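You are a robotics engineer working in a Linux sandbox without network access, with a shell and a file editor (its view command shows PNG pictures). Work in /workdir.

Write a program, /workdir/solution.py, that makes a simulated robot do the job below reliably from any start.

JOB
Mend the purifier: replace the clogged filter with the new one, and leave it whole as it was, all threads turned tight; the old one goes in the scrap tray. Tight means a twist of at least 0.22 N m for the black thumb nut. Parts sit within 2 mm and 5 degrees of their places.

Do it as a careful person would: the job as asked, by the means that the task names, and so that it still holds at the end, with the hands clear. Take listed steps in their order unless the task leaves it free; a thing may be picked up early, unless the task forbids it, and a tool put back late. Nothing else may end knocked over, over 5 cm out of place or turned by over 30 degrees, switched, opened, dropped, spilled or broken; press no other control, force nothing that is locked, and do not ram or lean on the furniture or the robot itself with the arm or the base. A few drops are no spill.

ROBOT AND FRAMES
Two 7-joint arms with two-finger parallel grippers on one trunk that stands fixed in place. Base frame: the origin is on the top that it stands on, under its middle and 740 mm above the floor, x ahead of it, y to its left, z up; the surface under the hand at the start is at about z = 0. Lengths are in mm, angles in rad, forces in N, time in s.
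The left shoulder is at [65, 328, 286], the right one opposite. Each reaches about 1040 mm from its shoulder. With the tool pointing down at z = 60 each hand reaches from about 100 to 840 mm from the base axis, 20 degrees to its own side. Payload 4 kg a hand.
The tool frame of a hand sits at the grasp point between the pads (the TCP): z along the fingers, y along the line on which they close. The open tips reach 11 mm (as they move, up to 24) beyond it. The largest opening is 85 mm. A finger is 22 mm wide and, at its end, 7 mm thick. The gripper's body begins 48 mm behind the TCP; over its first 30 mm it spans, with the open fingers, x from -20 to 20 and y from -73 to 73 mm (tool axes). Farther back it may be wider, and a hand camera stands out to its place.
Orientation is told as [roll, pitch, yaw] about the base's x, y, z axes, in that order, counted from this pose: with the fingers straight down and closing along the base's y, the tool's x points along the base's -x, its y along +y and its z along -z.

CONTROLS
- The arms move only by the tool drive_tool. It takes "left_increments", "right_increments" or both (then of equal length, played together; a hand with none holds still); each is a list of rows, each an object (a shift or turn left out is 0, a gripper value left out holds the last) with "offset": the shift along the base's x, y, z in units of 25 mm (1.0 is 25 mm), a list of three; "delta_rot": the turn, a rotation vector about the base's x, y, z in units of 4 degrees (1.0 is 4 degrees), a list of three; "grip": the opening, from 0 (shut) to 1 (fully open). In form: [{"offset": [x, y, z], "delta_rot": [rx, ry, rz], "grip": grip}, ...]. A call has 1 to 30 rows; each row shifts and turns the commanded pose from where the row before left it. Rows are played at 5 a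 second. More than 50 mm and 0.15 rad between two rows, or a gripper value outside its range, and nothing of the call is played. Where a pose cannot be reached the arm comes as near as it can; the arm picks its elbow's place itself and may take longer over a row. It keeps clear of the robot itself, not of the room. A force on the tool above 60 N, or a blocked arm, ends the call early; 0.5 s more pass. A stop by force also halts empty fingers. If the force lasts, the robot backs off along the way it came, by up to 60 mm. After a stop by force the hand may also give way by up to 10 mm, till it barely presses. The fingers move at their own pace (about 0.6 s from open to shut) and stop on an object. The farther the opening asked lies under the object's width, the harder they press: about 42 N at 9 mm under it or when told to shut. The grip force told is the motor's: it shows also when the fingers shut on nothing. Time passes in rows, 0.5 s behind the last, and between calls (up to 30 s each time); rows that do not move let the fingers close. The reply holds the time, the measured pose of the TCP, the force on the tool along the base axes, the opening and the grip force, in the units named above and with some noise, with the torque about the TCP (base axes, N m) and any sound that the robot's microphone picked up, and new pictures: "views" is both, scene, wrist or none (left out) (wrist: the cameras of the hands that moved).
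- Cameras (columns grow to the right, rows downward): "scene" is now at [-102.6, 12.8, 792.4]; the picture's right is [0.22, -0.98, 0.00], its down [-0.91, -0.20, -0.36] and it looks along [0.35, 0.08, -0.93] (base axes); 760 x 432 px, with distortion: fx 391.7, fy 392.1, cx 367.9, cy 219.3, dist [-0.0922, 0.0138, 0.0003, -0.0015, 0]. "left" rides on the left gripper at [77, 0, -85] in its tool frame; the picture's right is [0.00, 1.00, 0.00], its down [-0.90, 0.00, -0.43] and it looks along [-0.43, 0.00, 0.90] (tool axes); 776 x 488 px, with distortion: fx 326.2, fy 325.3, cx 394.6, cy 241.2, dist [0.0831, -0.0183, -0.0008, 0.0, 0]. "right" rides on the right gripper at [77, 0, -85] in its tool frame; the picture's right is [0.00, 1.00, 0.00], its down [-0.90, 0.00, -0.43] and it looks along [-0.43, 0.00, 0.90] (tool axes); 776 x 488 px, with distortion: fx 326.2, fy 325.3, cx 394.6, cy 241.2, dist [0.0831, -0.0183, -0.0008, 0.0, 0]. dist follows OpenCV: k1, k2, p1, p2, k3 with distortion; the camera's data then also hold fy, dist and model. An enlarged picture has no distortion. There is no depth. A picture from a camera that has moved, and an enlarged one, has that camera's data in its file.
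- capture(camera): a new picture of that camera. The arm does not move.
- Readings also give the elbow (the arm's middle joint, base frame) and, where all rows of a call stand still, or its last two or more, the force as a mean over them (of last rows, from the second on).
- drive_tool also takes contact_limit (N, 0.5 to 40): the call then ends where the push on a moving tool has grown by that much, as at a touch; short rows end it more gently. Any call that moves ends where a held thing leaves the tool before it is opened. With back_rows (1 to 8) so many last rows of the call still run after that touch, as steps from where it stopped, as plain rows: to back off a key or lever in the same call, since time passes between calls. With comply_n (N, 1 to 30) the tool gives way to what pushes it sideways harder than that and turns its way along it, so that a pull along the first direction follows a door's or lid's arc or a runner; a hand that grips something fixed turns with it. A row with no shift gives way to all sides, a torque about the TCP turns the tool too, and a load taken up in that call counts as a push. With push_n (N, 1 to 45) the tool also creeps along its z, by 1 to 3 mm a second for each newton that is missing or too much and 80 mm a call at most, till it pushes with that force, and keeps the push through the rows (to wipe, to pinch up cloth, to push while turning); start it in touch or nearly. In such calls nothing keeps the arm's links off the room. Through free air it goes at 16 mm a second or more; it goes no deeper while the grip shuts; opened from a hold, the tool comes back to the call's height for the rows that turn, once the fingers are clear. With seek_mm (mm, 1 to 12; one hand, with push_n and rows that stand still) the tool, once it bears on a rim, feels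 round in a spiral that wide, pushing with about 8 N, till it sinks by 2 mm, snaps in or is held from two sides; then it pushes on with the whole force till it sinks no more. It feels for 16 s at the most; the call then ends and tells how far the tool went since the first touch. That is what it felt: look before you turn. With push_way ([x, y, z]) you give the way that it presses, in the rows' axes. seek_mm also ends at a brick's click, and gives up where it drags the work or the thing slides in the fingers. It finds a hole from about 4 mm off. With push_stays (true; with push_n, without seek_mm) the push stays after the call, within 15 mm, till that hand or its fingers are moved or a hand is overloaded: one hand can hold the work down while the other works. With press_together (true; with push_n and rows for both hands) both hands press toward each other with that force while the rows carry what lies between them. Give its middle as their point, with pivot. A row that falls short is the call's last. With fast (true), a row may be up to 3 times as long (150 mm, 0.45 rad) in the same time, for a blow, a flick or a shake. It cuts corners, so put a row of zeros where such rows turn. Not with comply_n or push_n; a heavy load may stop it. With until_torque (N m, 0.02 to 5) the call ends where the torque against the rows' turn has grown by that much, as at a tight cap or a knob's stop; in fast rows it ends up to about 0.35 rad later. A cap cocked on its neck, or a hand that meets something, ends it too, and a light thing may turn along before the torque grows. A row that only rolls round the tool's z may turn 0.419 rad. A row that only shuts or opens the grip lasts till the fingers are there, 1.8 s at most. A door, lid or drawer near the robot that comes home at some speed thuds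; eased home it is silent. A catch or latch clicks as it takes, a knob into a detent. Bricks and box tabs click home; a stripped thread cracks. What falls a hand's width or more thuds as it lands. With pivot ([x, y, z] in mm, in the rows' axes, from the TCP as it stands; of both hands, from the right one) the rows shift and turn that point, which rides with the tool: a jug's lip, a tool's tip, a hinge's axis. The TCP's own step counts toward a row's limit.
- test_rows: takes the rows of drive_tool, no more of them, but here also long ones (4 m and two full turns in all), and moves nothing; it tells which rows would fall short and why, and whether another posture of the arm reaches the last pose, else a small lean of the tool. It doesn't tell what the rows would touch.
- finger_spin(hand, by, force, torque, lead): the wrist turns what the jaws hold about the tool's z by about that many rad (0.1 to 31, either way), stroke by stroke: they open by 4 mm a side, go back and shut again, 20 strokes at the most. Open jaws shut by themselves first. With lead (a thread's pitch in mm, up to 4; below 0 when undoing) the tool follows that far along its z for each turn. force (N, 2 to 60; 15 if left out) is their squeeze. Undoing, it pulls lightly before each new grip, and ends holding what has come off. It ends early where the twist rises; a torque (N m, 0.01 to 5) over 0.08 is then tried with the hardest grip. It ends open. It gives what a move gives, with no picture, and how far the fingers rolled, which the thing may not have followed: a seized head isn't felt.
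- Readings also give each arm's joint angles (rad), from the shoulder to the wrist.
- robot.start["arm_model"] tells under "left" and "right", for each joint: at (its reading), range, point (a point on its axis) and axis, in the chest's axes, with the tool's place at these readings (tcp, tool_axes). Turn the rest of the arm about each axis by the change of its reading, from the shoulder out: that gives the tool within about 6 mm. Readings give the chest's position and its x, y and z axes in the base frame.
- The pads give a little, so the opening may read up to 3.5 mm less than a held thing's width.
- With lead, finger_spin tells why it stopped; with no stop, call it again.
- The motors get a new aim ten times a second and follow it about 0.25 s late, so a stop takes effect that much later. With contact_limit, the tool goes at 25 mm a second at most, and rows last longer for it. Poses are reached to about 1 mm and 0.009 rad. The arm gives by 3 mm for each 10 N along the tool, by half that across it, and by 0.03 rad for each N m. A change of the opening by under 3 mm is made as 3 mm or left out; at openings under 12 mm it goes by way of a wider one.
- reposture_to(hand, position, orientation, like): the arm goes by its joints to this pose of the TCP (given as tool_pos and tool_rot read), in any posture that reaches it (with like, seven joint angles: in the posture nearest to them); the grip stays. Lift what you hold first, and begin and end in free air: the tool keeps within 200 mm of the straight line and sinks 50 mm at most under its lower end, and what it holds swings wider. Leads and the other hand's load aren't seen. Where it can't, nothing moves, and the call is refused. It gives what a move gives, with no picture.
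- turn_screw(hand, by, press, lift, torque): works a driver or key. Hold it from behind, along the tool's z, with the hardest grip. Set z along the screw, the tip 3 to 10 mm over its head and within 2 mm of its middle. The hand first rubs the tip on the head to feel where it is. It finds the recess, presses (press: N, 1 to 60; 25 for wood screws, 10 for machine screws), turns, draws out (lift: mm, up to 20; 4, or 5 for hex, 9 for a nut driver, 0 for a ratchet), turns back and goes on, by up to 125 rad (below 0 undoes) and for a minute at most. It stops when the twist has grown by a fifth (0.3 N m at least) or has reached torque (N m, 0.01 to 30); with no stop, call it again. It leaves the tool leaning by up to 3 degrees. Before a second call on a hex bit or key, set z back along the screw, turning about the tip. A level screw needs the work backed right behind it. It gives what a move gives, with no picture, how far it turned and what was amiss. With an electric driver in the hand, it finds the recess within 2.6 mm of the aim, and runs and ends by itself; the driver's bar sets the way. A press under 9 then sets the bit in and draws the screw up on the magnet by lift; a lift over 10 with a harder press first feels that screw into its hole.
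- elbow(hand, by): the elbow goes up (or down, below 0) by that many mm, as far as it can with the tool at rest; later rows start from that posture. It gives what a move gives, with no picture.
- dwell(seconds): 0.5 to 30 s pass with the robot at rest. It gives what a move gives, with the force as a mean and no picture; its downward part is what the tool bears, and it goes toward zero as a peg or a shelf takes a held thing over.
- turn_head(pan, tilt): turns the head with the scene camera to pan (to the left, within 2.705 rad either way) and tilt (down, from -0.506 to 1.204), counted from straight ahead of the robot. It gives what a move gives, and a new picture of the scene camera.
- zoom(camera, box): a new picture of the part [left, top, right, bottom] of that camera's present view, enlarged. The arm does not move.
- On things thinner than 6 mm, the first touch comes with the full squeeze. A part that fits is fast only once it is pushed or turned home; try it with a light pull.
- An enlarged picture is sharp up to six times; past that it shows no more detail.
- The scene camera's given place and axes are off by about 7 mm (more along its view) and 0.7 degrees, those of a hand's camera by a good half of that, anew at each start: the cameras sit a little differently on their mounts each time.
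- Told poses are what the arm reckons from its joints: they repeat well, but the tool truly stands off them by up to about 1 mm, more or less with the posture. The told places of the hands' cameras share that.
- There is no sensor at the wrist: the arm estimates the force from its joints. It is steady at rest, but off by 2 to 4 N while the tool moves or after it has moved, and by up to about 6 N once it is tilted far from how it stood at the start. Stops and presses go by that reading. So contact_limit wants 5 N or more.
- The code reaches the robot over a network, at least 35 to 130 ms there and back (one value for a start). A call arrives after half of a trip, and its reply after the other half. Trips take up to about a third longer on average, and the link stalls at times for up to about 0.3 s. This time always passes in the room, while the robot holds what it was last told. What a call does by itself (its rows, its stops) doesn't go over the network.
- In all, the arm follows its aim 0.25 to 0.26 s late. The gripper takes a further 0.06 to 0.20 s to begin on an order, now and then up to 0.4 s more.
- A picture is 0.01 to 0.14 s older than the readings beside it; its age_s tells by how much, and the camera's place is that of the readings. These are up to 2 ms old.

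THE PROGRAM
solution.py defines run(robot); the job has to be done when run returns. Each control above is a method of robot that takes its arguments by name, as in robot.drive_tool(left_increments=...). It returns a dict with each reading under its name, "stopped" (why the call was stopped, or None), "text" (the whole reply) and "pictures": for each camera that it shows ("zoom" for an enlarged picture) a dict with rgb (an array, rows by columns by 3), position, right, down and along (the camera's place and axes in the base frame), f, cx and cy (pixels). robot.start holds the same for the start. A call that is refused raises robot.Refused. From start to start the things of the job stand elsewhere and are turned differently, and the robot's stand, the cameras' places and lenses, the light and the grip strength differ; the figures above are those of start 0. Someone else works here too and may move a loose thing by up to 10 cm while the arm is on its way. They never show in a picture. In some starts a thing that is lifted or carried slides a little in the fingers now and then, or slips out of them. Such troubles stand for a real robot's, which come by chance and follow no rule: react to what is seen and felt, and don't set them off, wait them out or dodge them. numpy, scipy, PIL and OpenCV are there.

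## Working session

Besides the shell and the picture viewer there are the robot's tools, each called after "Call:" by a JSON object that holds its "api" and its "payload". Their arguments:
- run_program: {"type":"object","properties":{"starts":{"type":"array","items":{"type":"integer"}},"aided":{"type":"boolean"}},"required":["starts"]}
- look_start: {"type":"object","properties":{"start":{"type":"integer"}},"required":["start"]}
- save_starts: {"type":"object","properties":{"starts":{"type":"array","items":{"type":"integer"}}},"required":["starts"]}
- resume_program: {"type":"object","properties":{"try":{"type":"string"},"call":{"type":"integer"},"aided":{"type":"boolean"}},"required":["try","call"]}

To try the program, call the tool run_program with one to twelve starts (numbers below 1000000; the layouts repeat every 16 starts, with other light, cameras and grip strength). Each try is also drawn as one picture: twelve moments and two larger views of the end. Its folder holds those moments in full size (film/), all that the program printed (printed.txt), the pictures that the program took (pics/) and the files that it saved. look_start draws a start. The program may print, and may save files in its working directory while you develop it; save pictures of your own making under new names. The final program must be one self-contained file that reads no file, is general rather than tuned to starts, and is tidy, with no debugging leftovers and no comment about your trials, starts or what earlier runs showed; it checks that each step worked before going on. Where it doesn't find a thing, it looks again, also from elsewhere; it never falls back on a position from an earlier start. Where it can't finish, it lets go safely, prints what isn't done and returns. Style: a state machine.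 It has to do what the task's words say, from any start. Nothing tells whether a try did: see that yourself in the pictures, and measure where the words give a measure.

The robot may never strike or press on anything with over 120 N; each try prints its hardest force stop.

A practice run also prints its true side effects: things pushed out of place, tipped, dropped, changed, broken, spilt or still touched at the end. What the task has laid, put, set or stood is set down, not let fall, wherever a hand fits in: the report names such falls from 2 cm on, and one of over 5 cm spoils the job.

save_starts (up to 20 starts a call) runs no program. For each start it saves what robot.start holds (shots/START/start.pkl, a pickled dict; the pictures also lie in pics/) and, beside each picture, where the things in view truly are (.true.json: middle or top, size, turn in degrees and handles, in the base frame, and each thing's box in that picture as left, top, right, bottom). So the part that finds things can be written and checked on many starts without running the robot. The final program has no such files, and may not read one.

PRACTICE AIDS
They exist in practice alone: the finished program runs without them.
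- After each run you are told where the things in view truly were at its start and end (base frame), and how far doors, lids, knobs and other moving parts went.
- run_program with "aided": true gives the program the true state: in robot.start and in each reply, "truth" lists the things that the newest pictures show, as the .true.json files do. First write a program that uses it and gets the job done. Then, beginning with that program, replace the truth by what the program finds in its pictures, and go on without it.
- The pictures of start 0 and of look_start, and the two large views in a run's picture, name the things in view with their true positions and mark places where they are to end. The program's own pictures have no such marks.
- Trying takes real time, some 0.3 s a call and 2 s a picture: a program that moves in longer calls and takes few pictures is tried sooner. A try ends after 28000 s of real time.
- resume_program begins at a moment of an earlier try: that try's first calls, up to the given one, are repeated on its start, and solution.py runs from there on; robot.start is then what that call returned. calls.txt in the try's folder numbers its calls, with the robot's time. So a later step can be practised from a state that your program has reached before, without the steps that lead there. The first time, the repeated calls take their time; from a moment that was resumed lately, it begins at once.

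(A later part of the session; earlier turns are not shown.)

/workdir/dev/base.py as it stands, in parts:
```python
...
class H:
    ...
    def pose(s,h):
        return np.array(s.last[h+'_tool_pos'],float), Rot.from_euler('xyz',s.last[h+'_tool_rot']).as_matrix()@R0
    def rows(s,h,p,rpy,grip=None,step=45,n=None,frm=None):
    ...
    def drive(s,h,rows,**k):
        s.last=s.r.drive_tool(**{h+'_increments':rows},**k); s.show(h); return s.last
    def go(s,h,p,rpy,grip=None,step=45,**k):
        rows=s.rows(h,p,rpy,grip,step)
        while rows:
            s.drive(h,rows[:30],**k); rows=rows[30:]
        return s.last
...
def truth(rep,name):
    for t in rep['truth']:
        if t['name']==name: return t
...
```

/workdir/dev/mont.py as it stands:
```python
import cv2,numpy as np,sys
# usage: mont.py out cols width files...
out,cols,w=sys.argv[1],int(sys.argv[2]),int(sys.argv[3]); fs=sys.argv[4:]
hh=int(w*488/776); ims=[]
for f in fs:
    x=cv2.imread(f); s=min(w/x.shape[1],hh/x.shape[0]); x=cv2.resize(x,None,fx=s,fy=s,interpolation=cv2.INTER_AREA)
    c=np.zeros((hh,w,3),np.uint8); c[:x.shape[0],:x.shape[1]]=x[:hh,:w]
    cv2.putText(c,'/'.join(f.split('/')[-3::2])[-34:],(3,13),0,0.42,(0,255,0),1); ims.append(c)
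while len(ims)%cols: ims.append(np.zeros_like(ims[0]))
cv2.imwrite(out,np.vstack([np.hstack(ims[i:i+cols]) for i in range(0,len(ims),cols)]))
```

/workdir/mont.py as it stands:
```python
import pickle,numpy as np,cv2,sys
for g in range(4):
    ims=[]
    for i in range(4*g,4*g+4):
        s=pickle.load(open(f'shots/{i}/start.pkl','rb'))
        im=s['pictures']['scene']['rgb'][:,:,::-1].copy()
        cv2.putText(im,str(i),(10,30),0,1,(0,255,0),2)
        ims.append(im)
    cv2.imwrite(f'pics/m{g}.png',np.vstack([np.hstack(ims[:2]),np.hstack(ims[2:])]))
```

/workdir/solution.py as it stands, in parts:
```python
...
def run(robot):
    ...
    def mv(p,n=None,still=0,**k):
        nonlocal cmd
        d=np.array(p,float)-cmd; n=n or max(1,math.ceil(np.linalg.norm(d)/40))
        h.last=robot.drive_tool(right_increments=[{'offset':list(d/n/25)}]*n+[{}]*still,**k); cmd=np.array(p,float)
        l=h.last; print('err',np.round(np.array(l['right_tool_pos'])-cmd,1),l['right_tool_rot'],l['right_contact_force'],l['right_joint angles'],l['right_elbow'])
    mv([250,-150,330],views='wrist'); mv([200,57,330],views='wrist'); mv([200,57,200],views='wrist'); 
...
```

View /workdir/pics/a.png

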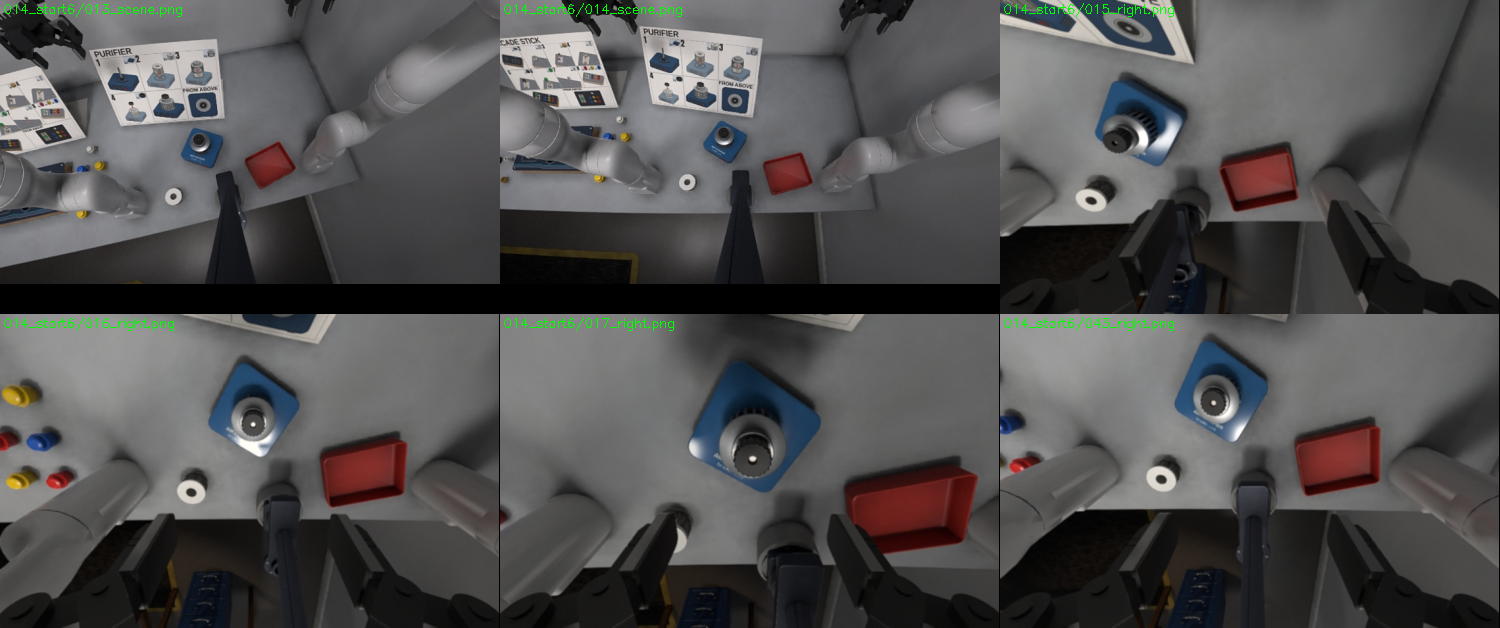

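```bash
cd /workdir; cat dev/base.py > solution.py; cat >> solution.py <<'E'
import builtins
LOG=open('log.txt','w')
def print(*a): builtins.print(*a,file=LOG,flush=True)
def run(robot):
    h=H(robot); R='right'; h.show=lambda x:None; Y=[0,0,0]
    T0={t['name']:t.get('centre') for t in robot.start['truth'] if 'centre' in t and t['name']!='leaflet' and 'push' not in t['name']}
    def extra(l): return [x[:150] for x in l['text'].split('\n') if not x.startswith(('left_','right_','right j','chest','head','time_s'))]
    def st(tag):
        l=h.last; f=truth(l,'new filter'); p=np.array(l['right_tool_pos'])
        mv=[(t['name'],t['centre']) for t in l['truth'] if t['name'] in T0 and t['name']!='new filter' and np.linalg.norm(np.subtract(t['centre'],T0[t['name']]))>3]
        print(tag,l['time_s'],p.round().tolist(),l['right_finger_gap'],l['right_grasp_force'],f and ((f['centre']-p).round().tolist(),f['tilt']),extra(l),mv)
        return f
    h.go(R,[*h.pose(R)[0][:2],350],Y); h.go(R,[230,60,330],Y)
    f=T0['new filter']
    for k in range(3):
        h.go(R,[f[0],f[1],165],Y,grip=0.95,views='wrist'); t=st('hover')
        if not t or t['tilt']>5: break
        f=t['centre']
        h.go(R,[f[0],f[1],32],Y,step=20); h.drive(R,[{'grip':0}]); ok=True
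        for p in ([f[0],f[1],165],[230,60,165],[230,-60,165],[209,206,165],[209,206,33]):
            h.go(R,p,Y,step=30,views='wrist',**({'contact_limit':6} if p[2]<50 else {})); st(' carry')
            if h.last['right_finger_gap']<40:
                h.last=robot.dwell(seconds=2); h.go(R,h.pose(R)[0],Y,views='both'); t=st('LOST'); return
        h.drive(R,[{'grip':0.95}]); f=[209,206]
E
```

```text
(no output)
```

Call:
{"api": "run_program", "payload": {"starts": [16,32,48,64,80,96,112,128], "aided": true}}

```text
start 16: the program ran to its end; ended at 61 s after 29 calls; force stops 0; side effects: none; picture: runs/015_start16/film.png
truly, at the start (base frame, mm): blue purifier housing middle [230.0, 61.0, 51.0], turned -73.0 degrees; new filter middle [209.0, 206.0, 20.0], turned 58.0 degrees; steel filter guard middle [230.0, 61.0, 62.0], turned -73.0 degrees; black thumb nut middle [230.0, 61.0, 99.0], turned -73.0 degrees; clogged filter middle [230.0, 61.0, 54.0], turned -73.0 degrees; scrap top [225.0, -160.0, 4.0], turned -54.0 degrees; leaflet middle [462.0, -80.0, 133.0], turned -82.0 degrees; small white push button middle [303.0, 480.0, 18.0], turned -90.0 degrees; yellow push button middle [228.0, 445.0, 18.0], turned -90.0 degrees; blue push button middle [228.0, 515.0, 18.0], turned -90.0 degrees; leaflet middle [467.0, 720.0, 133.0], turned -90.0 degrees; scrap tray middle [225.0, -160.0, 18.0], turned -54.0 degrees
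truly, at the end (base frame, mm): blue purifier housing middle [230.0, 61.0, 51.0], turned -73.0 degrees; new filter middle [209.0, 206.0, 20.0], turned 56.0 degrees; steel filter guard middle [230.0, 61.0, 62.0], turned -73.0 degrees; black thumb nut middle [230.0, 61.0, 99.0], turned -73.0 degrees; clogged filter middle [230.0, 61.0, 54.0], turned -73.0 degrees; scrap top [225.0, -160.0, 4.0], turned -54.0 degrees; yellow push button middle [228.0, 445.0, 18.0], turned -90.0 degrees; small white push button middle [303.0, 480.0, 18.0], turned -90.0 degrees; blue push button middle [228.0, 515.0, 18.0], turned -90.0 degrees; yellow push button middle [68.0, 515.0, 18.0], turned -90.0 degrees; scrap tray middle [225.0, -160.0, 18.0], turned -54.0 degrees; leaflet middle [462.0, -80.0, 133.0], turned -82.0 degrees; leaflet middle [467.0, 720.0, 133.0], turned -90.0 degrees

start 32: the program ran to its end; ended at 66 s after 29 calls; force stops 0; side effects: none; picture: runs/015_start32/film.png
truly, at the start (base frame, mm): blue purifier housing middle [230.0, 61.0, 51.0], turned -73.0 degrees; new filter middle [209.0, 206.0, 20.0], turned 58.0 degrees; steel filter guard middle [230.0, 61.0, 62.0], turned -73.0 degrees; black thumb nut middle [230.0, 61.0, 99.0], turned -73.0 degrees; clogged filter middle [230.0, 61.0, 54.0], turned -73.0 degrees; scrap top [226.0, -160.0, 4.0], turned -54.0 degrees; leaflet middle [462.0, -80.0, 133.0], turned -82.0 degrees; small white push button middle [303.0, 480.0, 18.0], turned -90.0 degrees; yellow push button middle [228.0, 445.0, 18.0], turned -90.0 degrees; scrap tray middle [226.0, -160.0, 18.0], turned -54.0 degrees; leaflet middle [466.0, 720.0, 133.0], turned -90.0 degrees
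truly, at the end (base frame, mm): blue purifier housing middle [230.0, 61.0, 51.0], turned -73.0 degrees; new filter middle [209.0, 206.0, 20.0], turned 57.0 degrees; steel filter guard middle [230.0, 61.0, 62.0], turned -73.0 degrees; black thumb nut middle [230.0, 61.0, 99.0], turned -73.0 degrees; clogged filter middle [230.0, 61.0, 54.0], turned -73.0 degrees; scrap top [226.0, -160.0, 4.0], turned -54.0 degrees; yellow push button middle [228.0, 445.0, 18.0], turned -90.0 degrees; small white push button middle [303.0, 480.0, 18.0], turned -90.0 degrees; yellow push button middle [68.0, 515.0, 18.0], turned -90.0 degrees; scrap tray middle [226.0, -160.0, 18.0], turned -54.0 degrees; leaflet middle [462.0, -80.0, 133.0], turned -82.0 degrees; leaflet middle [466.0, 720.0, 133.0], turned -90.0 degrees

start 48: the program ran to its end; ended at 66 s after 29 calls; force stops 0; side effects: none; picture: runs/015_start48/film.png
truly, at the start (base frame, mm): blue purifier housing middle [230.0, 61.0, 51.0], turned -73.0 degrees; new filter middle [209.0, 206.0, 20.0], turned 58.0 degrees; steel filter guard middle [230.0, 61.0, 62.0], turned -73.0 degrees; black thumb nut middle [230.0, 61.0, 99.0], turned -73.0 degrees; clogged filter middle [230.0, 61.0, 54.0], turned -73.0 degrees; scrap top [226.0, -160.0, 4.0], turned -54.0 degrees; leaflet middle [462.0, -80.0, 133.0], turned -82.0 degrees; small white push button middle [303.0, 480.0, 18.0], turned -90.0 degrees; scrap tray middle [226.0, -160.0, 18.0], turned -54.0 degrees; yellow push button middle [228.0, 445.0, 18.0], turned -90.0 degrees; blue push button middle [228.0, 515.0, 18.0], turned -90.0 degrees; leaflet middle [466.0, 720.0, 133.0], turned -90.0 degrees
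truly, at the end (base frame, mm): blue purifier housing middle [230.0, 61.0, 51.0], turned -73.0 degrees; new filter middle [209.0, 205.0, 20.0], turned 57.0 degrees; steel filter guard middle [230.0, 61.0, 62.0], turned -73.0 degrees; black thumb nut middle [230.0, 61.0, 99.0], turned -73.0 degrees; clogged filter middle [230.0, 61.0, 54.0], turned -73.0 degrees; scrap top [226.0, -160.0, 4.0], turned -54.0 degrees; yellow push button middle [228.0, 445.0, 18.0], turned -90.0 degrees; small white push button middle [303.0, 480.0, 18.0], turned -90.0 degrees; blue push button middle [228.0, 515.0, 18.0], turned -90.0 degrees; scrap tray middle [226.0, -160.0, 18.0], turned -54.0 degrees; leaflet middle [462.0, -80.0, 133.0], turned -82.0 degrees; leaflet middle [466.0, 720.0, 133.0], turned -90.0 degrees

start 64: the program ran to its end; ended at 63 s after 29 calls; force stops 0; side effects: none; picture: runs/015_start64/film.png
truly, at the start (base frame, mm): blue purifier housing middle [230.0, 61.0, 51.0], turned -73.0 degrees; new filter middle [209.0, 206.0, 20.0], turned 58.0 degrees; steel filter guard middle [230.0, 61.0, 62.0], turned -73.0 degrees; black thumb nut middle [230.0, 61.0, 99.0], turned -73.0 degrees; clogged filter middle [230.0, 61.0, 54.0], turned -73.0 degrees; scrap top [226.0, -160.0, 4.0], turned -54.0 degrees; leaflet middle [462.0, -80.0, 133.0], turned -82.0 degrees; small white push button middle [303.0, 480.0, 18.0], turned -90.0 degrees; leaflet middle [466.0, 720.0, 133.0], turned -90.0 degrees; scrap tray middle [226.0, -160.0, 18.0], turned -54.0 degrees; yellow push button middle [228.0, 445.0, 18.0], turned -90.0 degrees; blue push button middle [228.0, 515.0, 18.0], turned -90.0 degrees
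truly, at the end (base frame, mm): blue purifier housing middle [230.0, 61.0, 51.0], turned -73.0 degrees; new filter middle [208.0, 203.0, 20.0], turned 56.0 degrees; steel filter guard middle [230.0, 61.0, 62.0], turned -73.0 degrees; black thumb nut middle [230.0, 61.0, 99.0], turned -73.0 degrees; clogged filter middle [230.0, 61.0, 54.0], turned -73.0 degrees; scrap top [226.0, -160.0, 4.0], turned -54.0 degrees; yellow push button middle [228.0, 445.0, 18.0], turned -90.0 degrees; small white push button middle [303.0, 480.0, 18.0], turned -90.0 degrees; blue push button middle [228.0, 515.0, 18.0], turned -90.0 degrees; yellow push button middle [68.0, 515.0, 18.0], turned -90.0 degrees; leaflet middle [466.0, 720.0, 133.0], turned -90.0 degrees; scrap tray middle [226.0, -160.0, 18.0], turned -54.0 degrees; leaflet middle [462.0, -80.0, 133.0], turned -82.0 degrees

start 80: the program ran to its end; ended at 59 s after 29 calls; force stops 0; side effects: none; picture: runs/015_start80/film.png
truly, at the start (base frame, mm): blue purifier housing middle [230.0, 61.0, 51.0], turned -73.0 degrees; new filter middle [209.0, 206.0, 20.0], turned 58.0 degrees; steel filter guard middle [230.0, 61.0, 62.0], turned -73.0 degrees; black thumb nut middle [230.0, 61.0, 99.0], turned -73.0 degrees; clogged filter middle [230.0, 61.0, 54.0], turned -73.0 degrees; scrap top [226.0, -160.0, 4.0], turned -54.0 degrees; leaflet middle [462.0, -80.0, 133.0], turned -82.0 degrees; scrap tray middle [226.0, -160.0, 18.0], turned -54.0 degrees; small white push button middle [303.0, 480.0, 18.0], turned -90.0 degrees; yellow push button middle [228.0, 445.0, 18.0], turned -90.0 degrees
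truly, at the end (base frame, mm): blue purifier housing middle [230.0, 61.0, 51.0], turned -73.0 degrees; new filter middle [208.0, 206.0, 20.0], turned 55.0 degrees; steel filter guard middle [230.0, 61.0, 62.0], turned -73.0 degrees; black thumb nut middle [230.0, 61.0, 99.0], turned -73.0 degrees; clogged filter middle [230.0, 61.0, 54.0], turned -73.0 degrees; scrap top [226.0, -160.0, 4.0], turned -54.0 degrees; yellow push button middle [228.0, 445.0, 18.0], turned -90.0 degrees; blue push button middle [148.0, 445.0, 18.0], turned -90.0 degrees; small white push button middle [303.0, 480.0, 18.0], turned -90.0 degrees; yellow push button middle [68.0, 515.0, 18.0], turned -90.0 degrees; leaflet middle [462.0, -80.0, 133.0], turned -82.0 degrees; scrap tray middle [226.0, -160.0, 18.0], turned -54.0 degrees

start 96: the program ran to its end; ended at 62 s after 29 calls; force stops 0; side effects: none; picture: runs/015_start96/film.png
truly, at the start (base frame, mm): blue purifier housing middle [230.0, 61.0, 51.0], turned -73.0 degrees; new filter middle [209.0, 206.0, 20.0], turned 58.0 degrees; steel filter guard middle [230.0, 61.0, 62.0], turned -73.0 degrees; black thumb nut middle [230.0, 61.0, 99.0], turned -73.0 degrees; clogged filter middle [230.0, 61.0, 54.0], turned -73.0 degrees; scrap top [225.0, -160.0, 4.0], turned -54.0 degrees; leaflet middle [462.0, -80.0, 133.0], turned -82.0 degrees; small white push button middle [303.0, 480.0, 18.0], turned -90.0 degrees; yellow push button middle [228.0, 445.0, 18.0], turned -90.0 degrees; scrap tray middle [225.0, -160.0, 18.0], turned -54.0 degrees; leaflet middle [467.0, 720.0, 133.0], turned -90.0 degrees
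truly, at the end (base frame, mm): blue purifier housing middle [230.0, 61.0, 51.0], turned -73.0 degrees; new filter middle [210.0, 206.0, 20.0], turned 56.0 degrees; steel filter guard middle [230.0, 61.0, 62.0], turned -73.0 degrees; black thumb nut middle [230.0, 61.0, 99.0], turned -73.0 degrees; clogged filter middle [230.0, 61.0, 54.0], turned -73.0 degrees; scrap top [225.0, -160.0, 4.0], turned -54.0 degrees; yellow push button middle [228.0, 445.0, 18.0], turned -90.0 degrees; small white push button middle [303.0, 480.0, 18.0], turned -90.0 degrees; yellow push button middle [68.0, 515.0, 18.0], turned -90.0 degrees; scrap tray middle [225.0, -160.0, 18.0], turned -54.0 degrees; leaflet middle [462.0, -80.0, 133.0], turned -82.0 degrees; leaflet middle [467.0, 720.0, 133.0], turned -90.0 degrees

start 112: the program ran to its end; ended at 60 s after 29 calls; force stops 0; side effects: none; picture: runs/015_start112/film.png
truly, at the start (base frame, mm): blue purifier housing middle [230.0, 61.0, 51.0], turned -73.0 degrees; new filter middle [209.0, 206.0, 20.0], turned 58.0 degrees; steel filter guard middle [230.0, 61.0, 62.0], turned -73.0 degrees; black thumb nut middle [230.0, 61.0, 99.0], turned -73.0 degrees; clogged filter middle [230.0, 61.0, 54.0], turned -73.0 degrees; scrap top [225.0, -160.0, 4.0], turned -54.0 degrees; leaflet middle [462.0, -80.0, 133.0], turned -82.0 degrees; scrap tray middle [225.0, -160.0, 18.0], turned -54.0 degrees; small white push button middle [303.0, 480.0, 18.0], turned -90.0 degrees; yellow push button middle [228.0, 445.0, 18.0], turned -90.0 degrees; blue push button middle [228.0, 515.0, 18.0], turned -90.0 degrees
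truly, at the end (base frame, mm): blue purifier housing middle [230.0, 61.0, 51.0], turned -73.0 degrees; new filter middle [210.0, 205.0, 20.0], turned 56.0 degrees; steel filter guard middle [230.0, 61.0, 62.0], turned -73.0 degrees; black thumb nut middle [230.0, 61.0, 99.0], turned -73.0 degrees; clogged filter middle [230.0, 61.0, 54.0], turned -73.0 degrees; scrap top [225.0, -160.0, 4.0], turned -54.0 degrees; yellow push button middle [228.0, 445.0, 18.0], turned -90.0 degrees; small white push button middle [303.0, 480.0, 18.0], turned -90.0 degrees; blue push button middle [228.0, 515.0, 18.0], turned -90.0 degrees; yellow push button middle [68.0, 515.0, 18.0], turned -90.0 degrees; scrap tray middle [225.0, -160.0, 18.0], turned -54.0 degrees; leaflet middle [462.0, -80.0, 133.0], turned -82.0 degrees

start 128: the program ran to its end; ended at 64 s after 29 calls; force stops 0; side effects: none; picture: runs/015_start128/film.png
truly, at the start (base frame, mm): blue purifier housing middle [230.0, 61.0, 51.0], turned -73.0 degrees; new filter middle [209.0, 206.0, 20.0], turned 58.0 degrees; steel filter guard middle [230.0, 61.0, 62.0], turned -73.0 degrees; black thumb nut middle [230.0, 61.0, 99.0], turned -73.0 degrees; clogged filter middle [230.0, 61.0, 54.0], turned -73.0 degrees; scrap top [226.0, -160.0, 4.0], turned -54.0 degrees; leaflet middle [462.0, -80.0, 133.0], turned -82.0 degrees; small white push button middle [303.0, 480.0, 18.0], turned -90.0 degrees; scrap tray middle [226.0, -160.0, 18.0], turned -54.0 degrees; yellow push button middle [228.0, 445.0, 18.0], turned -90.0 degrees; leaflet middle [466.0, 720.0, 133.0], turned -90.0 degrees; blue push button middle [228.0, 515.0, 18.0], turned -90.0 degrees
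truly, at the end (base frame, mm): blue purifier housing middle [230.0, 61.0, 51.0], turned -73.0 degrees; new filter middle [210.0, 206.0, 20.0], turned 56.0 degrees; steel filter guard middle [230.0, 61.0, 62.0], turned -73.0 degrees; black thumb nut middle [230.0, 61.0, 99.0], turned -73.0 degrees; clogged filter middle [230.0, 61.0, 54.0], turned -73.0 degrees; scrap top [226.0, -160.0, 4.0], turned -54.0 degrees; yellow push button middle [228.0, 445.0, 18.0], turned -90.0 degrees; small white push button middle [303.0, 480.0, 18.0], turned -90.0 degrees; blue push button middle [228.0, 515.0, 18.0], turned -90.0 degrees; yellow push button middle [68.0, 515.0, 18.0], turned -90.0 degrees; scrap tray middle [226.0, -160.0, 18.0], turned -54.0 degrees; leaflet middle [462.0, -80.0, 133.0], turned -82.0 degrees; leaflet middle [466.0, 720.0, 133.0], turned -90.0 degrees
```

```bash
cd /workdir; python3 - <<'E'
import glob,re
for f in sorted(glob.glob('runs/015*/log.txt')):
    out=[]
    for l in open(f):
        m=re.search(r'\] ([\d.]+) ([\d.]+) \(\[(.*?)\], (\d+)\)',l)
        if l.startswith(' carry') and m: out.append(','.join(str(int(float(x))) for x in m[3].split(','))+('t'+m[4] if m[4]!='0' else '')); gf=m[2]
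    print(f[9:17],gf,' '.join(out))
E
```

```text
start112 35.4 0,0,-12 0,0,-12 -1,0,-12 -1,0,-12t1 -1,0,-12 0,0,-12t1 0,0,-12t1 0,0,-12t1 0,0,-12t1 1,0,-11t1 0,0,-12 0,0,-12 0,0,-12 0,0,-11 0,0,-12
start128 28.3 0,-1,-12 0,0,-12 0,0,-12 0,0,-12 0,0,-12 0,0,-12 -1,0,-11t1 0,0,-11t1 0,0,-12 0,0,-11 1,0,-12 1,0,-12 1,-1,-12 1,0,-12 1,0,-12
start16/ 39.5 -1,0,-12 -1,0,-12 0,0,-11 0,0,-11 0,0,-12 -1,0,-12 -1,0,-12 -1,0,-12 -1,0,-12 -1,0,-12 0,0,-12 0,0,-12 0,0,-12 0,0,-12 0,0,-12
start32/ 28.4 0,0,-12 0,0,-12t1 1,-1,-13t1 0,0,-12t1 0,0,-13 0,0,-11 -1,-1,-12 -1,-1,-12 0,0,-12 0,-1,-12 0,0,-12 0,0,-19 0,0,-18 1,-1,-18 0,0,-18
start48/ 35.6 0,-1,-13 1,0,-12 0,0,-12 0,0,-12 0,-1,-13 0,0,-12 -1,-1,-12 0,0,-11 0,-1,-12 0,-1,-12 0,-1,-14 0,-1,-13 0,0,-12 0,-1,-13 0,-1,-13
start64/ 42.2 -1,0,-12 -1,0,-12 -1,0,-12 -1,0,-12 0,0,-12 1,0,-11 1,0,-12 0,0,-12t1 0,0,-12 0,0,-11 0,0,-12t1 0,0,-11 0,0,-11 0,0,-12 0,0,-12
start80/ 30.4 -1,0,-13 -2,0,-14 0,0,-13 -1,0,-14 -1,0,-14 0,0,-12 1,0,-12 0,1,-12 1,0,-12t1 0,0,-12 0,0,-11 0,1,-12 0,0,-12 0,0,-12 -1,0,-11
start96/ 36.3 0,0,-13 0,0,-13 0,0,-13 0,0,-13 0,0,-13 0,0,-12 0,0,-12 0,0,-12 0,0,-11 0,0,-12 1,0,-12 0,0,-11 1,-1,-12 1,0,-12 1,0,-11
```

```bash
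cd /workdir; cat dev/base.py > solution.py; cat >> solution.py <<'E'
def run(robot):
    h=H(robot); h.show=lambda x:None
    c=np.array(truth(robot.start,'blue purifier housing')['centre'][:2]+[0.])
    R='right' if c[1]>0 else 'left'
    def like(hand,p,yaw):
        s=1 if hand=='right' else -1
        az=math.atan2(p[1]+s*330,p[0]-60); psi=(yaw-az)%(2*math.pi)
        return [s*az,0.1,0,1.6,0,1.4,s*(psi-math.pi)]
    for hand,sg in (('left',1),('right',-1)):
        h.go(hand,[*h.pose(hand)[0][:2],400],[0,0,0]); p=[340,sg*330,420]; h.go(hand,p,[0,0,0])
        h.last=robot.reposture_to(hand=hand,position=p,orientation=[0,0,3.14],like=like(hand,p,3.14))
    D=[]
    def rec(r,cam,tag):
        D.append(dict(tag=tag,pic=r['pictures'][cam],truth=r.get('truth'),pos=h.last[R+'_tool_pos'],rot=h.last[R+'_tool_rot'],hand=R))
    h.last=robot.turn_head(pan=0,tilt=1.204); rec(h.last,'scene','scene')
    h.go(R,[230,0,330],[0,0,3.14]); rec(robot.capture(camera=R),R,'over')
    s=1 if R=='right' else -1
    for k,(yaw,z,back) in enumerate([(150,200,30),(180,150,10),(225,200,30),(270,150,10),(315,200,30),(360,150,10),(360,200,45)]):
        y=s*math.radians(yaw); p=c+[back*math.cos(y),back*math.sin(y),z]
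        h.go(R,p,[0,0,y]); r=robot.capture(camera=R); rec(r,R,'cal')
        if k in(1,3,5): rec(robot.zoom(camera=R,box=[230,60,560,330]),'zoom','zoom')
    h.go(R,c+[0,0,230],[0,0,0]); h.go(R,c+[0,0,230],[0,0,-s*1.57]);
    h.go(R,c+[0,-s*70,130],(Rot.from_euler('x',s*0.45)*Rot.from_euler('z',s*1.57*0-s*1.57)).as_euler('xyz')*[0,0,1]); rec(robot.capture(camera=R),R,'side')
    pickle.dump(D,open('data.pkl','wb'))
E
```

```text
(no output)
```

Call:
{"api": "run_program", "payload": {"starts": [0,6,13,12], "aided": true}}

```text
start 0: the program ran to its end; ended at 46 s after 30 calls; force stops 0; side effects: none; picture: runs/016_start0/film.png
truly, at the start (base frame, mm): blue purifier housing middle [230.0, 61.0, 51.0], turned -73.0 degrees; new filter middle [209.0, 206.0, 20.0], turned 58.0 degrees; steel filter guard middle [230.0, 61.0, 62.0], turned -73.0 degrees; black thumb nut middle [230.0, 61.0, 99.0], turned -73.0 degrees; clogged filter middle [230.0, 61.0, 54.0], turned -73.0 degrees; scrap top [226.0, -160.0, 4.0], turned -54.0 degrees; leaflet middle [462.0, -80.0, 133.0], turned -82.0 degrees; small white push button middle [303.0, 480.0, 18.0], turned -90.0 degrees; scrap tray middle [226.0, -160.0, 18.0], turned -54.0 degrees; yellow push button middle [228.0, 445.0, 18.0], turned -90.0 degrees; leaflet middle [466.0, 720.0, 133.0], turned -90.0 degrees
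truly, at the end (base frame, mm): blue purifier housing middle [230.0, 61.0, 51.0], turned -73.0 degrees; new filter middle [209.0, 206.0, 20.0], turned 58.0 degrees; steel filter guard middle [230.0, 61.0, 62.0], turned -73.0 degrees; black thumb nut middle [230.0, 61.0, 99.0], turned -73.0 degrees; clogged filter middle [230.0, 61.0, 54.0], turned -73.0 degrees; scrap top [226.0, -160.0, 4.0], turned -54.0 degrees; scrap tray middle [226.0, -160.0, 18.0], turned -54.0 degrees; leaflet middle [462.0, -80.0, 133.0], turned -82.0 degrees; small white push button middle [303.0, 480.0, 18.0], turned -90.0 degrees; yellow push button middle [228.0, 445.0, 18.0], turned -90.0 degrees

start 6: the program ran to its end; ended at 45 s after 30 calls; force stops 0; side effects: none; picture: runs/016_start6/film.png
truly, at the start (base frame, mm): blue purifier housing middle [206.0, 57.0, 51.0], turned -122.0 degrees; new filter middle [49.0, 184.0, 20.0], turned 122.0 degrees; steel filter guard middle [206.0, 57.0, 62.0], turned -122.0 degrees; black thumb nut middle [206.0, 57.0, 99.0], turned -122.0 degrees; clogged filter middle [206.0, 57.0, 54.0], turned -122.0 degrees; scrap top [82.0, -166.0, 4.0], turned -76.0 degrees; leaflet middle [444.0, 141.0, 133.0], turned -100.0 degrees; small white push button middle [303.0, 480.0, 18.0], turned -90.0 degrees; yellow push button middle [228.0, 445.0, 18.0], turned -90.0 degrees; scrap tray middle [82.0, -166.0, 18.0], turned -76.0 degrees; leaflet middle [467.0, 720.0, 133.0], turned -90.0 degrees
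truly, at the end (base frame, mm): blue purifier housing middle [206.0, 57.0, 51.0], turned -122.0 degrees; new filter middle [49.0, 184.0, 20.0], turned 122.0 degrees; steel filter guard middle [206.0, 57.0, 62.0], turned -122.0 degrees; black thumb nut middle [206.0, 57.0, 99.0], turned -122.0 degrees; clogged filter middle [206.0, 57.0, 54.0], turned -122.0 degrees; scrap top [82.0, -166.0, 4.0], turned -76.0 degrees; scrap tray middle [82.0, -166.0, 18.0], turned -76.0 degrees; leaflet middle [444.0, 141.0, 133.0], turned -100.0 degrees; small white push button middle [303.0, 480.0, 18.0], turned -90.0 degrees; yellow push button middle [228.0, 445.0, 18.0], turned -90.0 degrees

start 13: the program ran to its end; ended at 50 s after 30 calls; force stops 0; side effects: none; picture: runs/016_start13/film.png
truly, at the start (base frame, mm): blue purifier housing middle [159.0, -130.0, 51.0], turned 100.0 degrees; new filter middle [6.0, -201.0, 20.0], turned -140.0 degrees; steel filter guard middle [159.0, -130.0, 62.0], turned 100.0 degrees; black thumb nut middle [159.0, -130.0, 99.0], turned 100.0 degrees; clogged filter middle [159.0, -130.0, 54.0], turned 100.0 degrees; scrap top [93.0, 137.0, 4.0], turned 87.0 degrees
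truly, at the end (base frame, mm): blue purifier housing middle [159.0, -130.0, 51.0], turned 100.0 degrees; new filter middle [6.0, -201.0, 20.0], turned -140.0 degrees; steel filter guard middle [159.0, -130.0, 62.0], turned 100.0 degrees; black thumb nut middle [159.0, -130.0, 99.0], turned 100.0 degrees; clogged filter middle [159.0, -130.0, 54.0], turned 100.0 degrees; scrap top [93.0, 137.0, 4.0], turned 87.0 degrees; scrap tray middle [93.0, 137.0, 18.0], turned 87.0 degrees; leaflet middle [-182.0, -189.0, 133.0], turned 82.0 degrees

start 12: the program ran to its end; ended at 46 s after 30 calls; force stops 0; side effects: none; picture: runs/016_start12/film.png
truly, at the start (base frame, mm): blue purifier housing middle [170.0, 53.0, 51.0], turned -43.0 degrees; new filter middle [170.0, 216.0, 20.0], turned 176.0 degrees; steel filter guard middle [170.0, 53.0, 62.0], turned -43.0 degrees; black thumb nut middle [170.0, 53.0, 99.0], turned -43.0 degrees; scrap top [126.0, -172.0, 4.0], turned -112.0 degrees; leaflet middle [372.0, -61.0, 133.0], turned -90.0 degrees; small white push button middle [303.0, 480.0, 18.0], turned -90.0 degrees; yellow push button middle [228.0, 445.0, 18.0], turned -90.0 degrees; blue push button middle [228.0, 515.0, 18.0], turned -90.0 degrees; scrap tray middle [126.0, -172.0, 18.0], turned -112.0 degrees
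truly, at the end (base frame, mm): blue purifier housing middle [170.0, 53.0, 51.0], turned -43.0 degrees; new filter middle [170.0, 216.0, 20.0], turned 176.0 degrees; steel filter guard middle [170.0, 53.0, 62.0], turned -43.0 degrees; black thumb nut middle [170.0, 53.0, 99.0], turned -43.0 degrees; clogged filter middle [170.0, 53.0, 54.0], turned -43.0 degrees; scrap top [126.0, -172.0, 4.0], turned -112.0 degrees; scrap tray middle [126.0, -172.0, 18.0], turned -112.0 degrees; leaflet middle [372.0, -61.0, 133.0], turned -90.0 degrees; small white push button middle [303.0, 480.0, 18.0], turned -90.0 degrees; yellow push button middle [228.0, 445.0, 18.0], turned -90.0 degrees
```

```bash
cd /workdir; ls -d runs/016*; python3 dev/mont.py pics/a.png 4 400 $(for s in 0 6 13 12; do ls runs/016_start$s/pics/*zoom.png; ls runs/016_start$s/pics/*.png | tail -1; done)
```

```text
runs/016_start0
runs/016_start12
runs/016_start13
runs/016_start6
```

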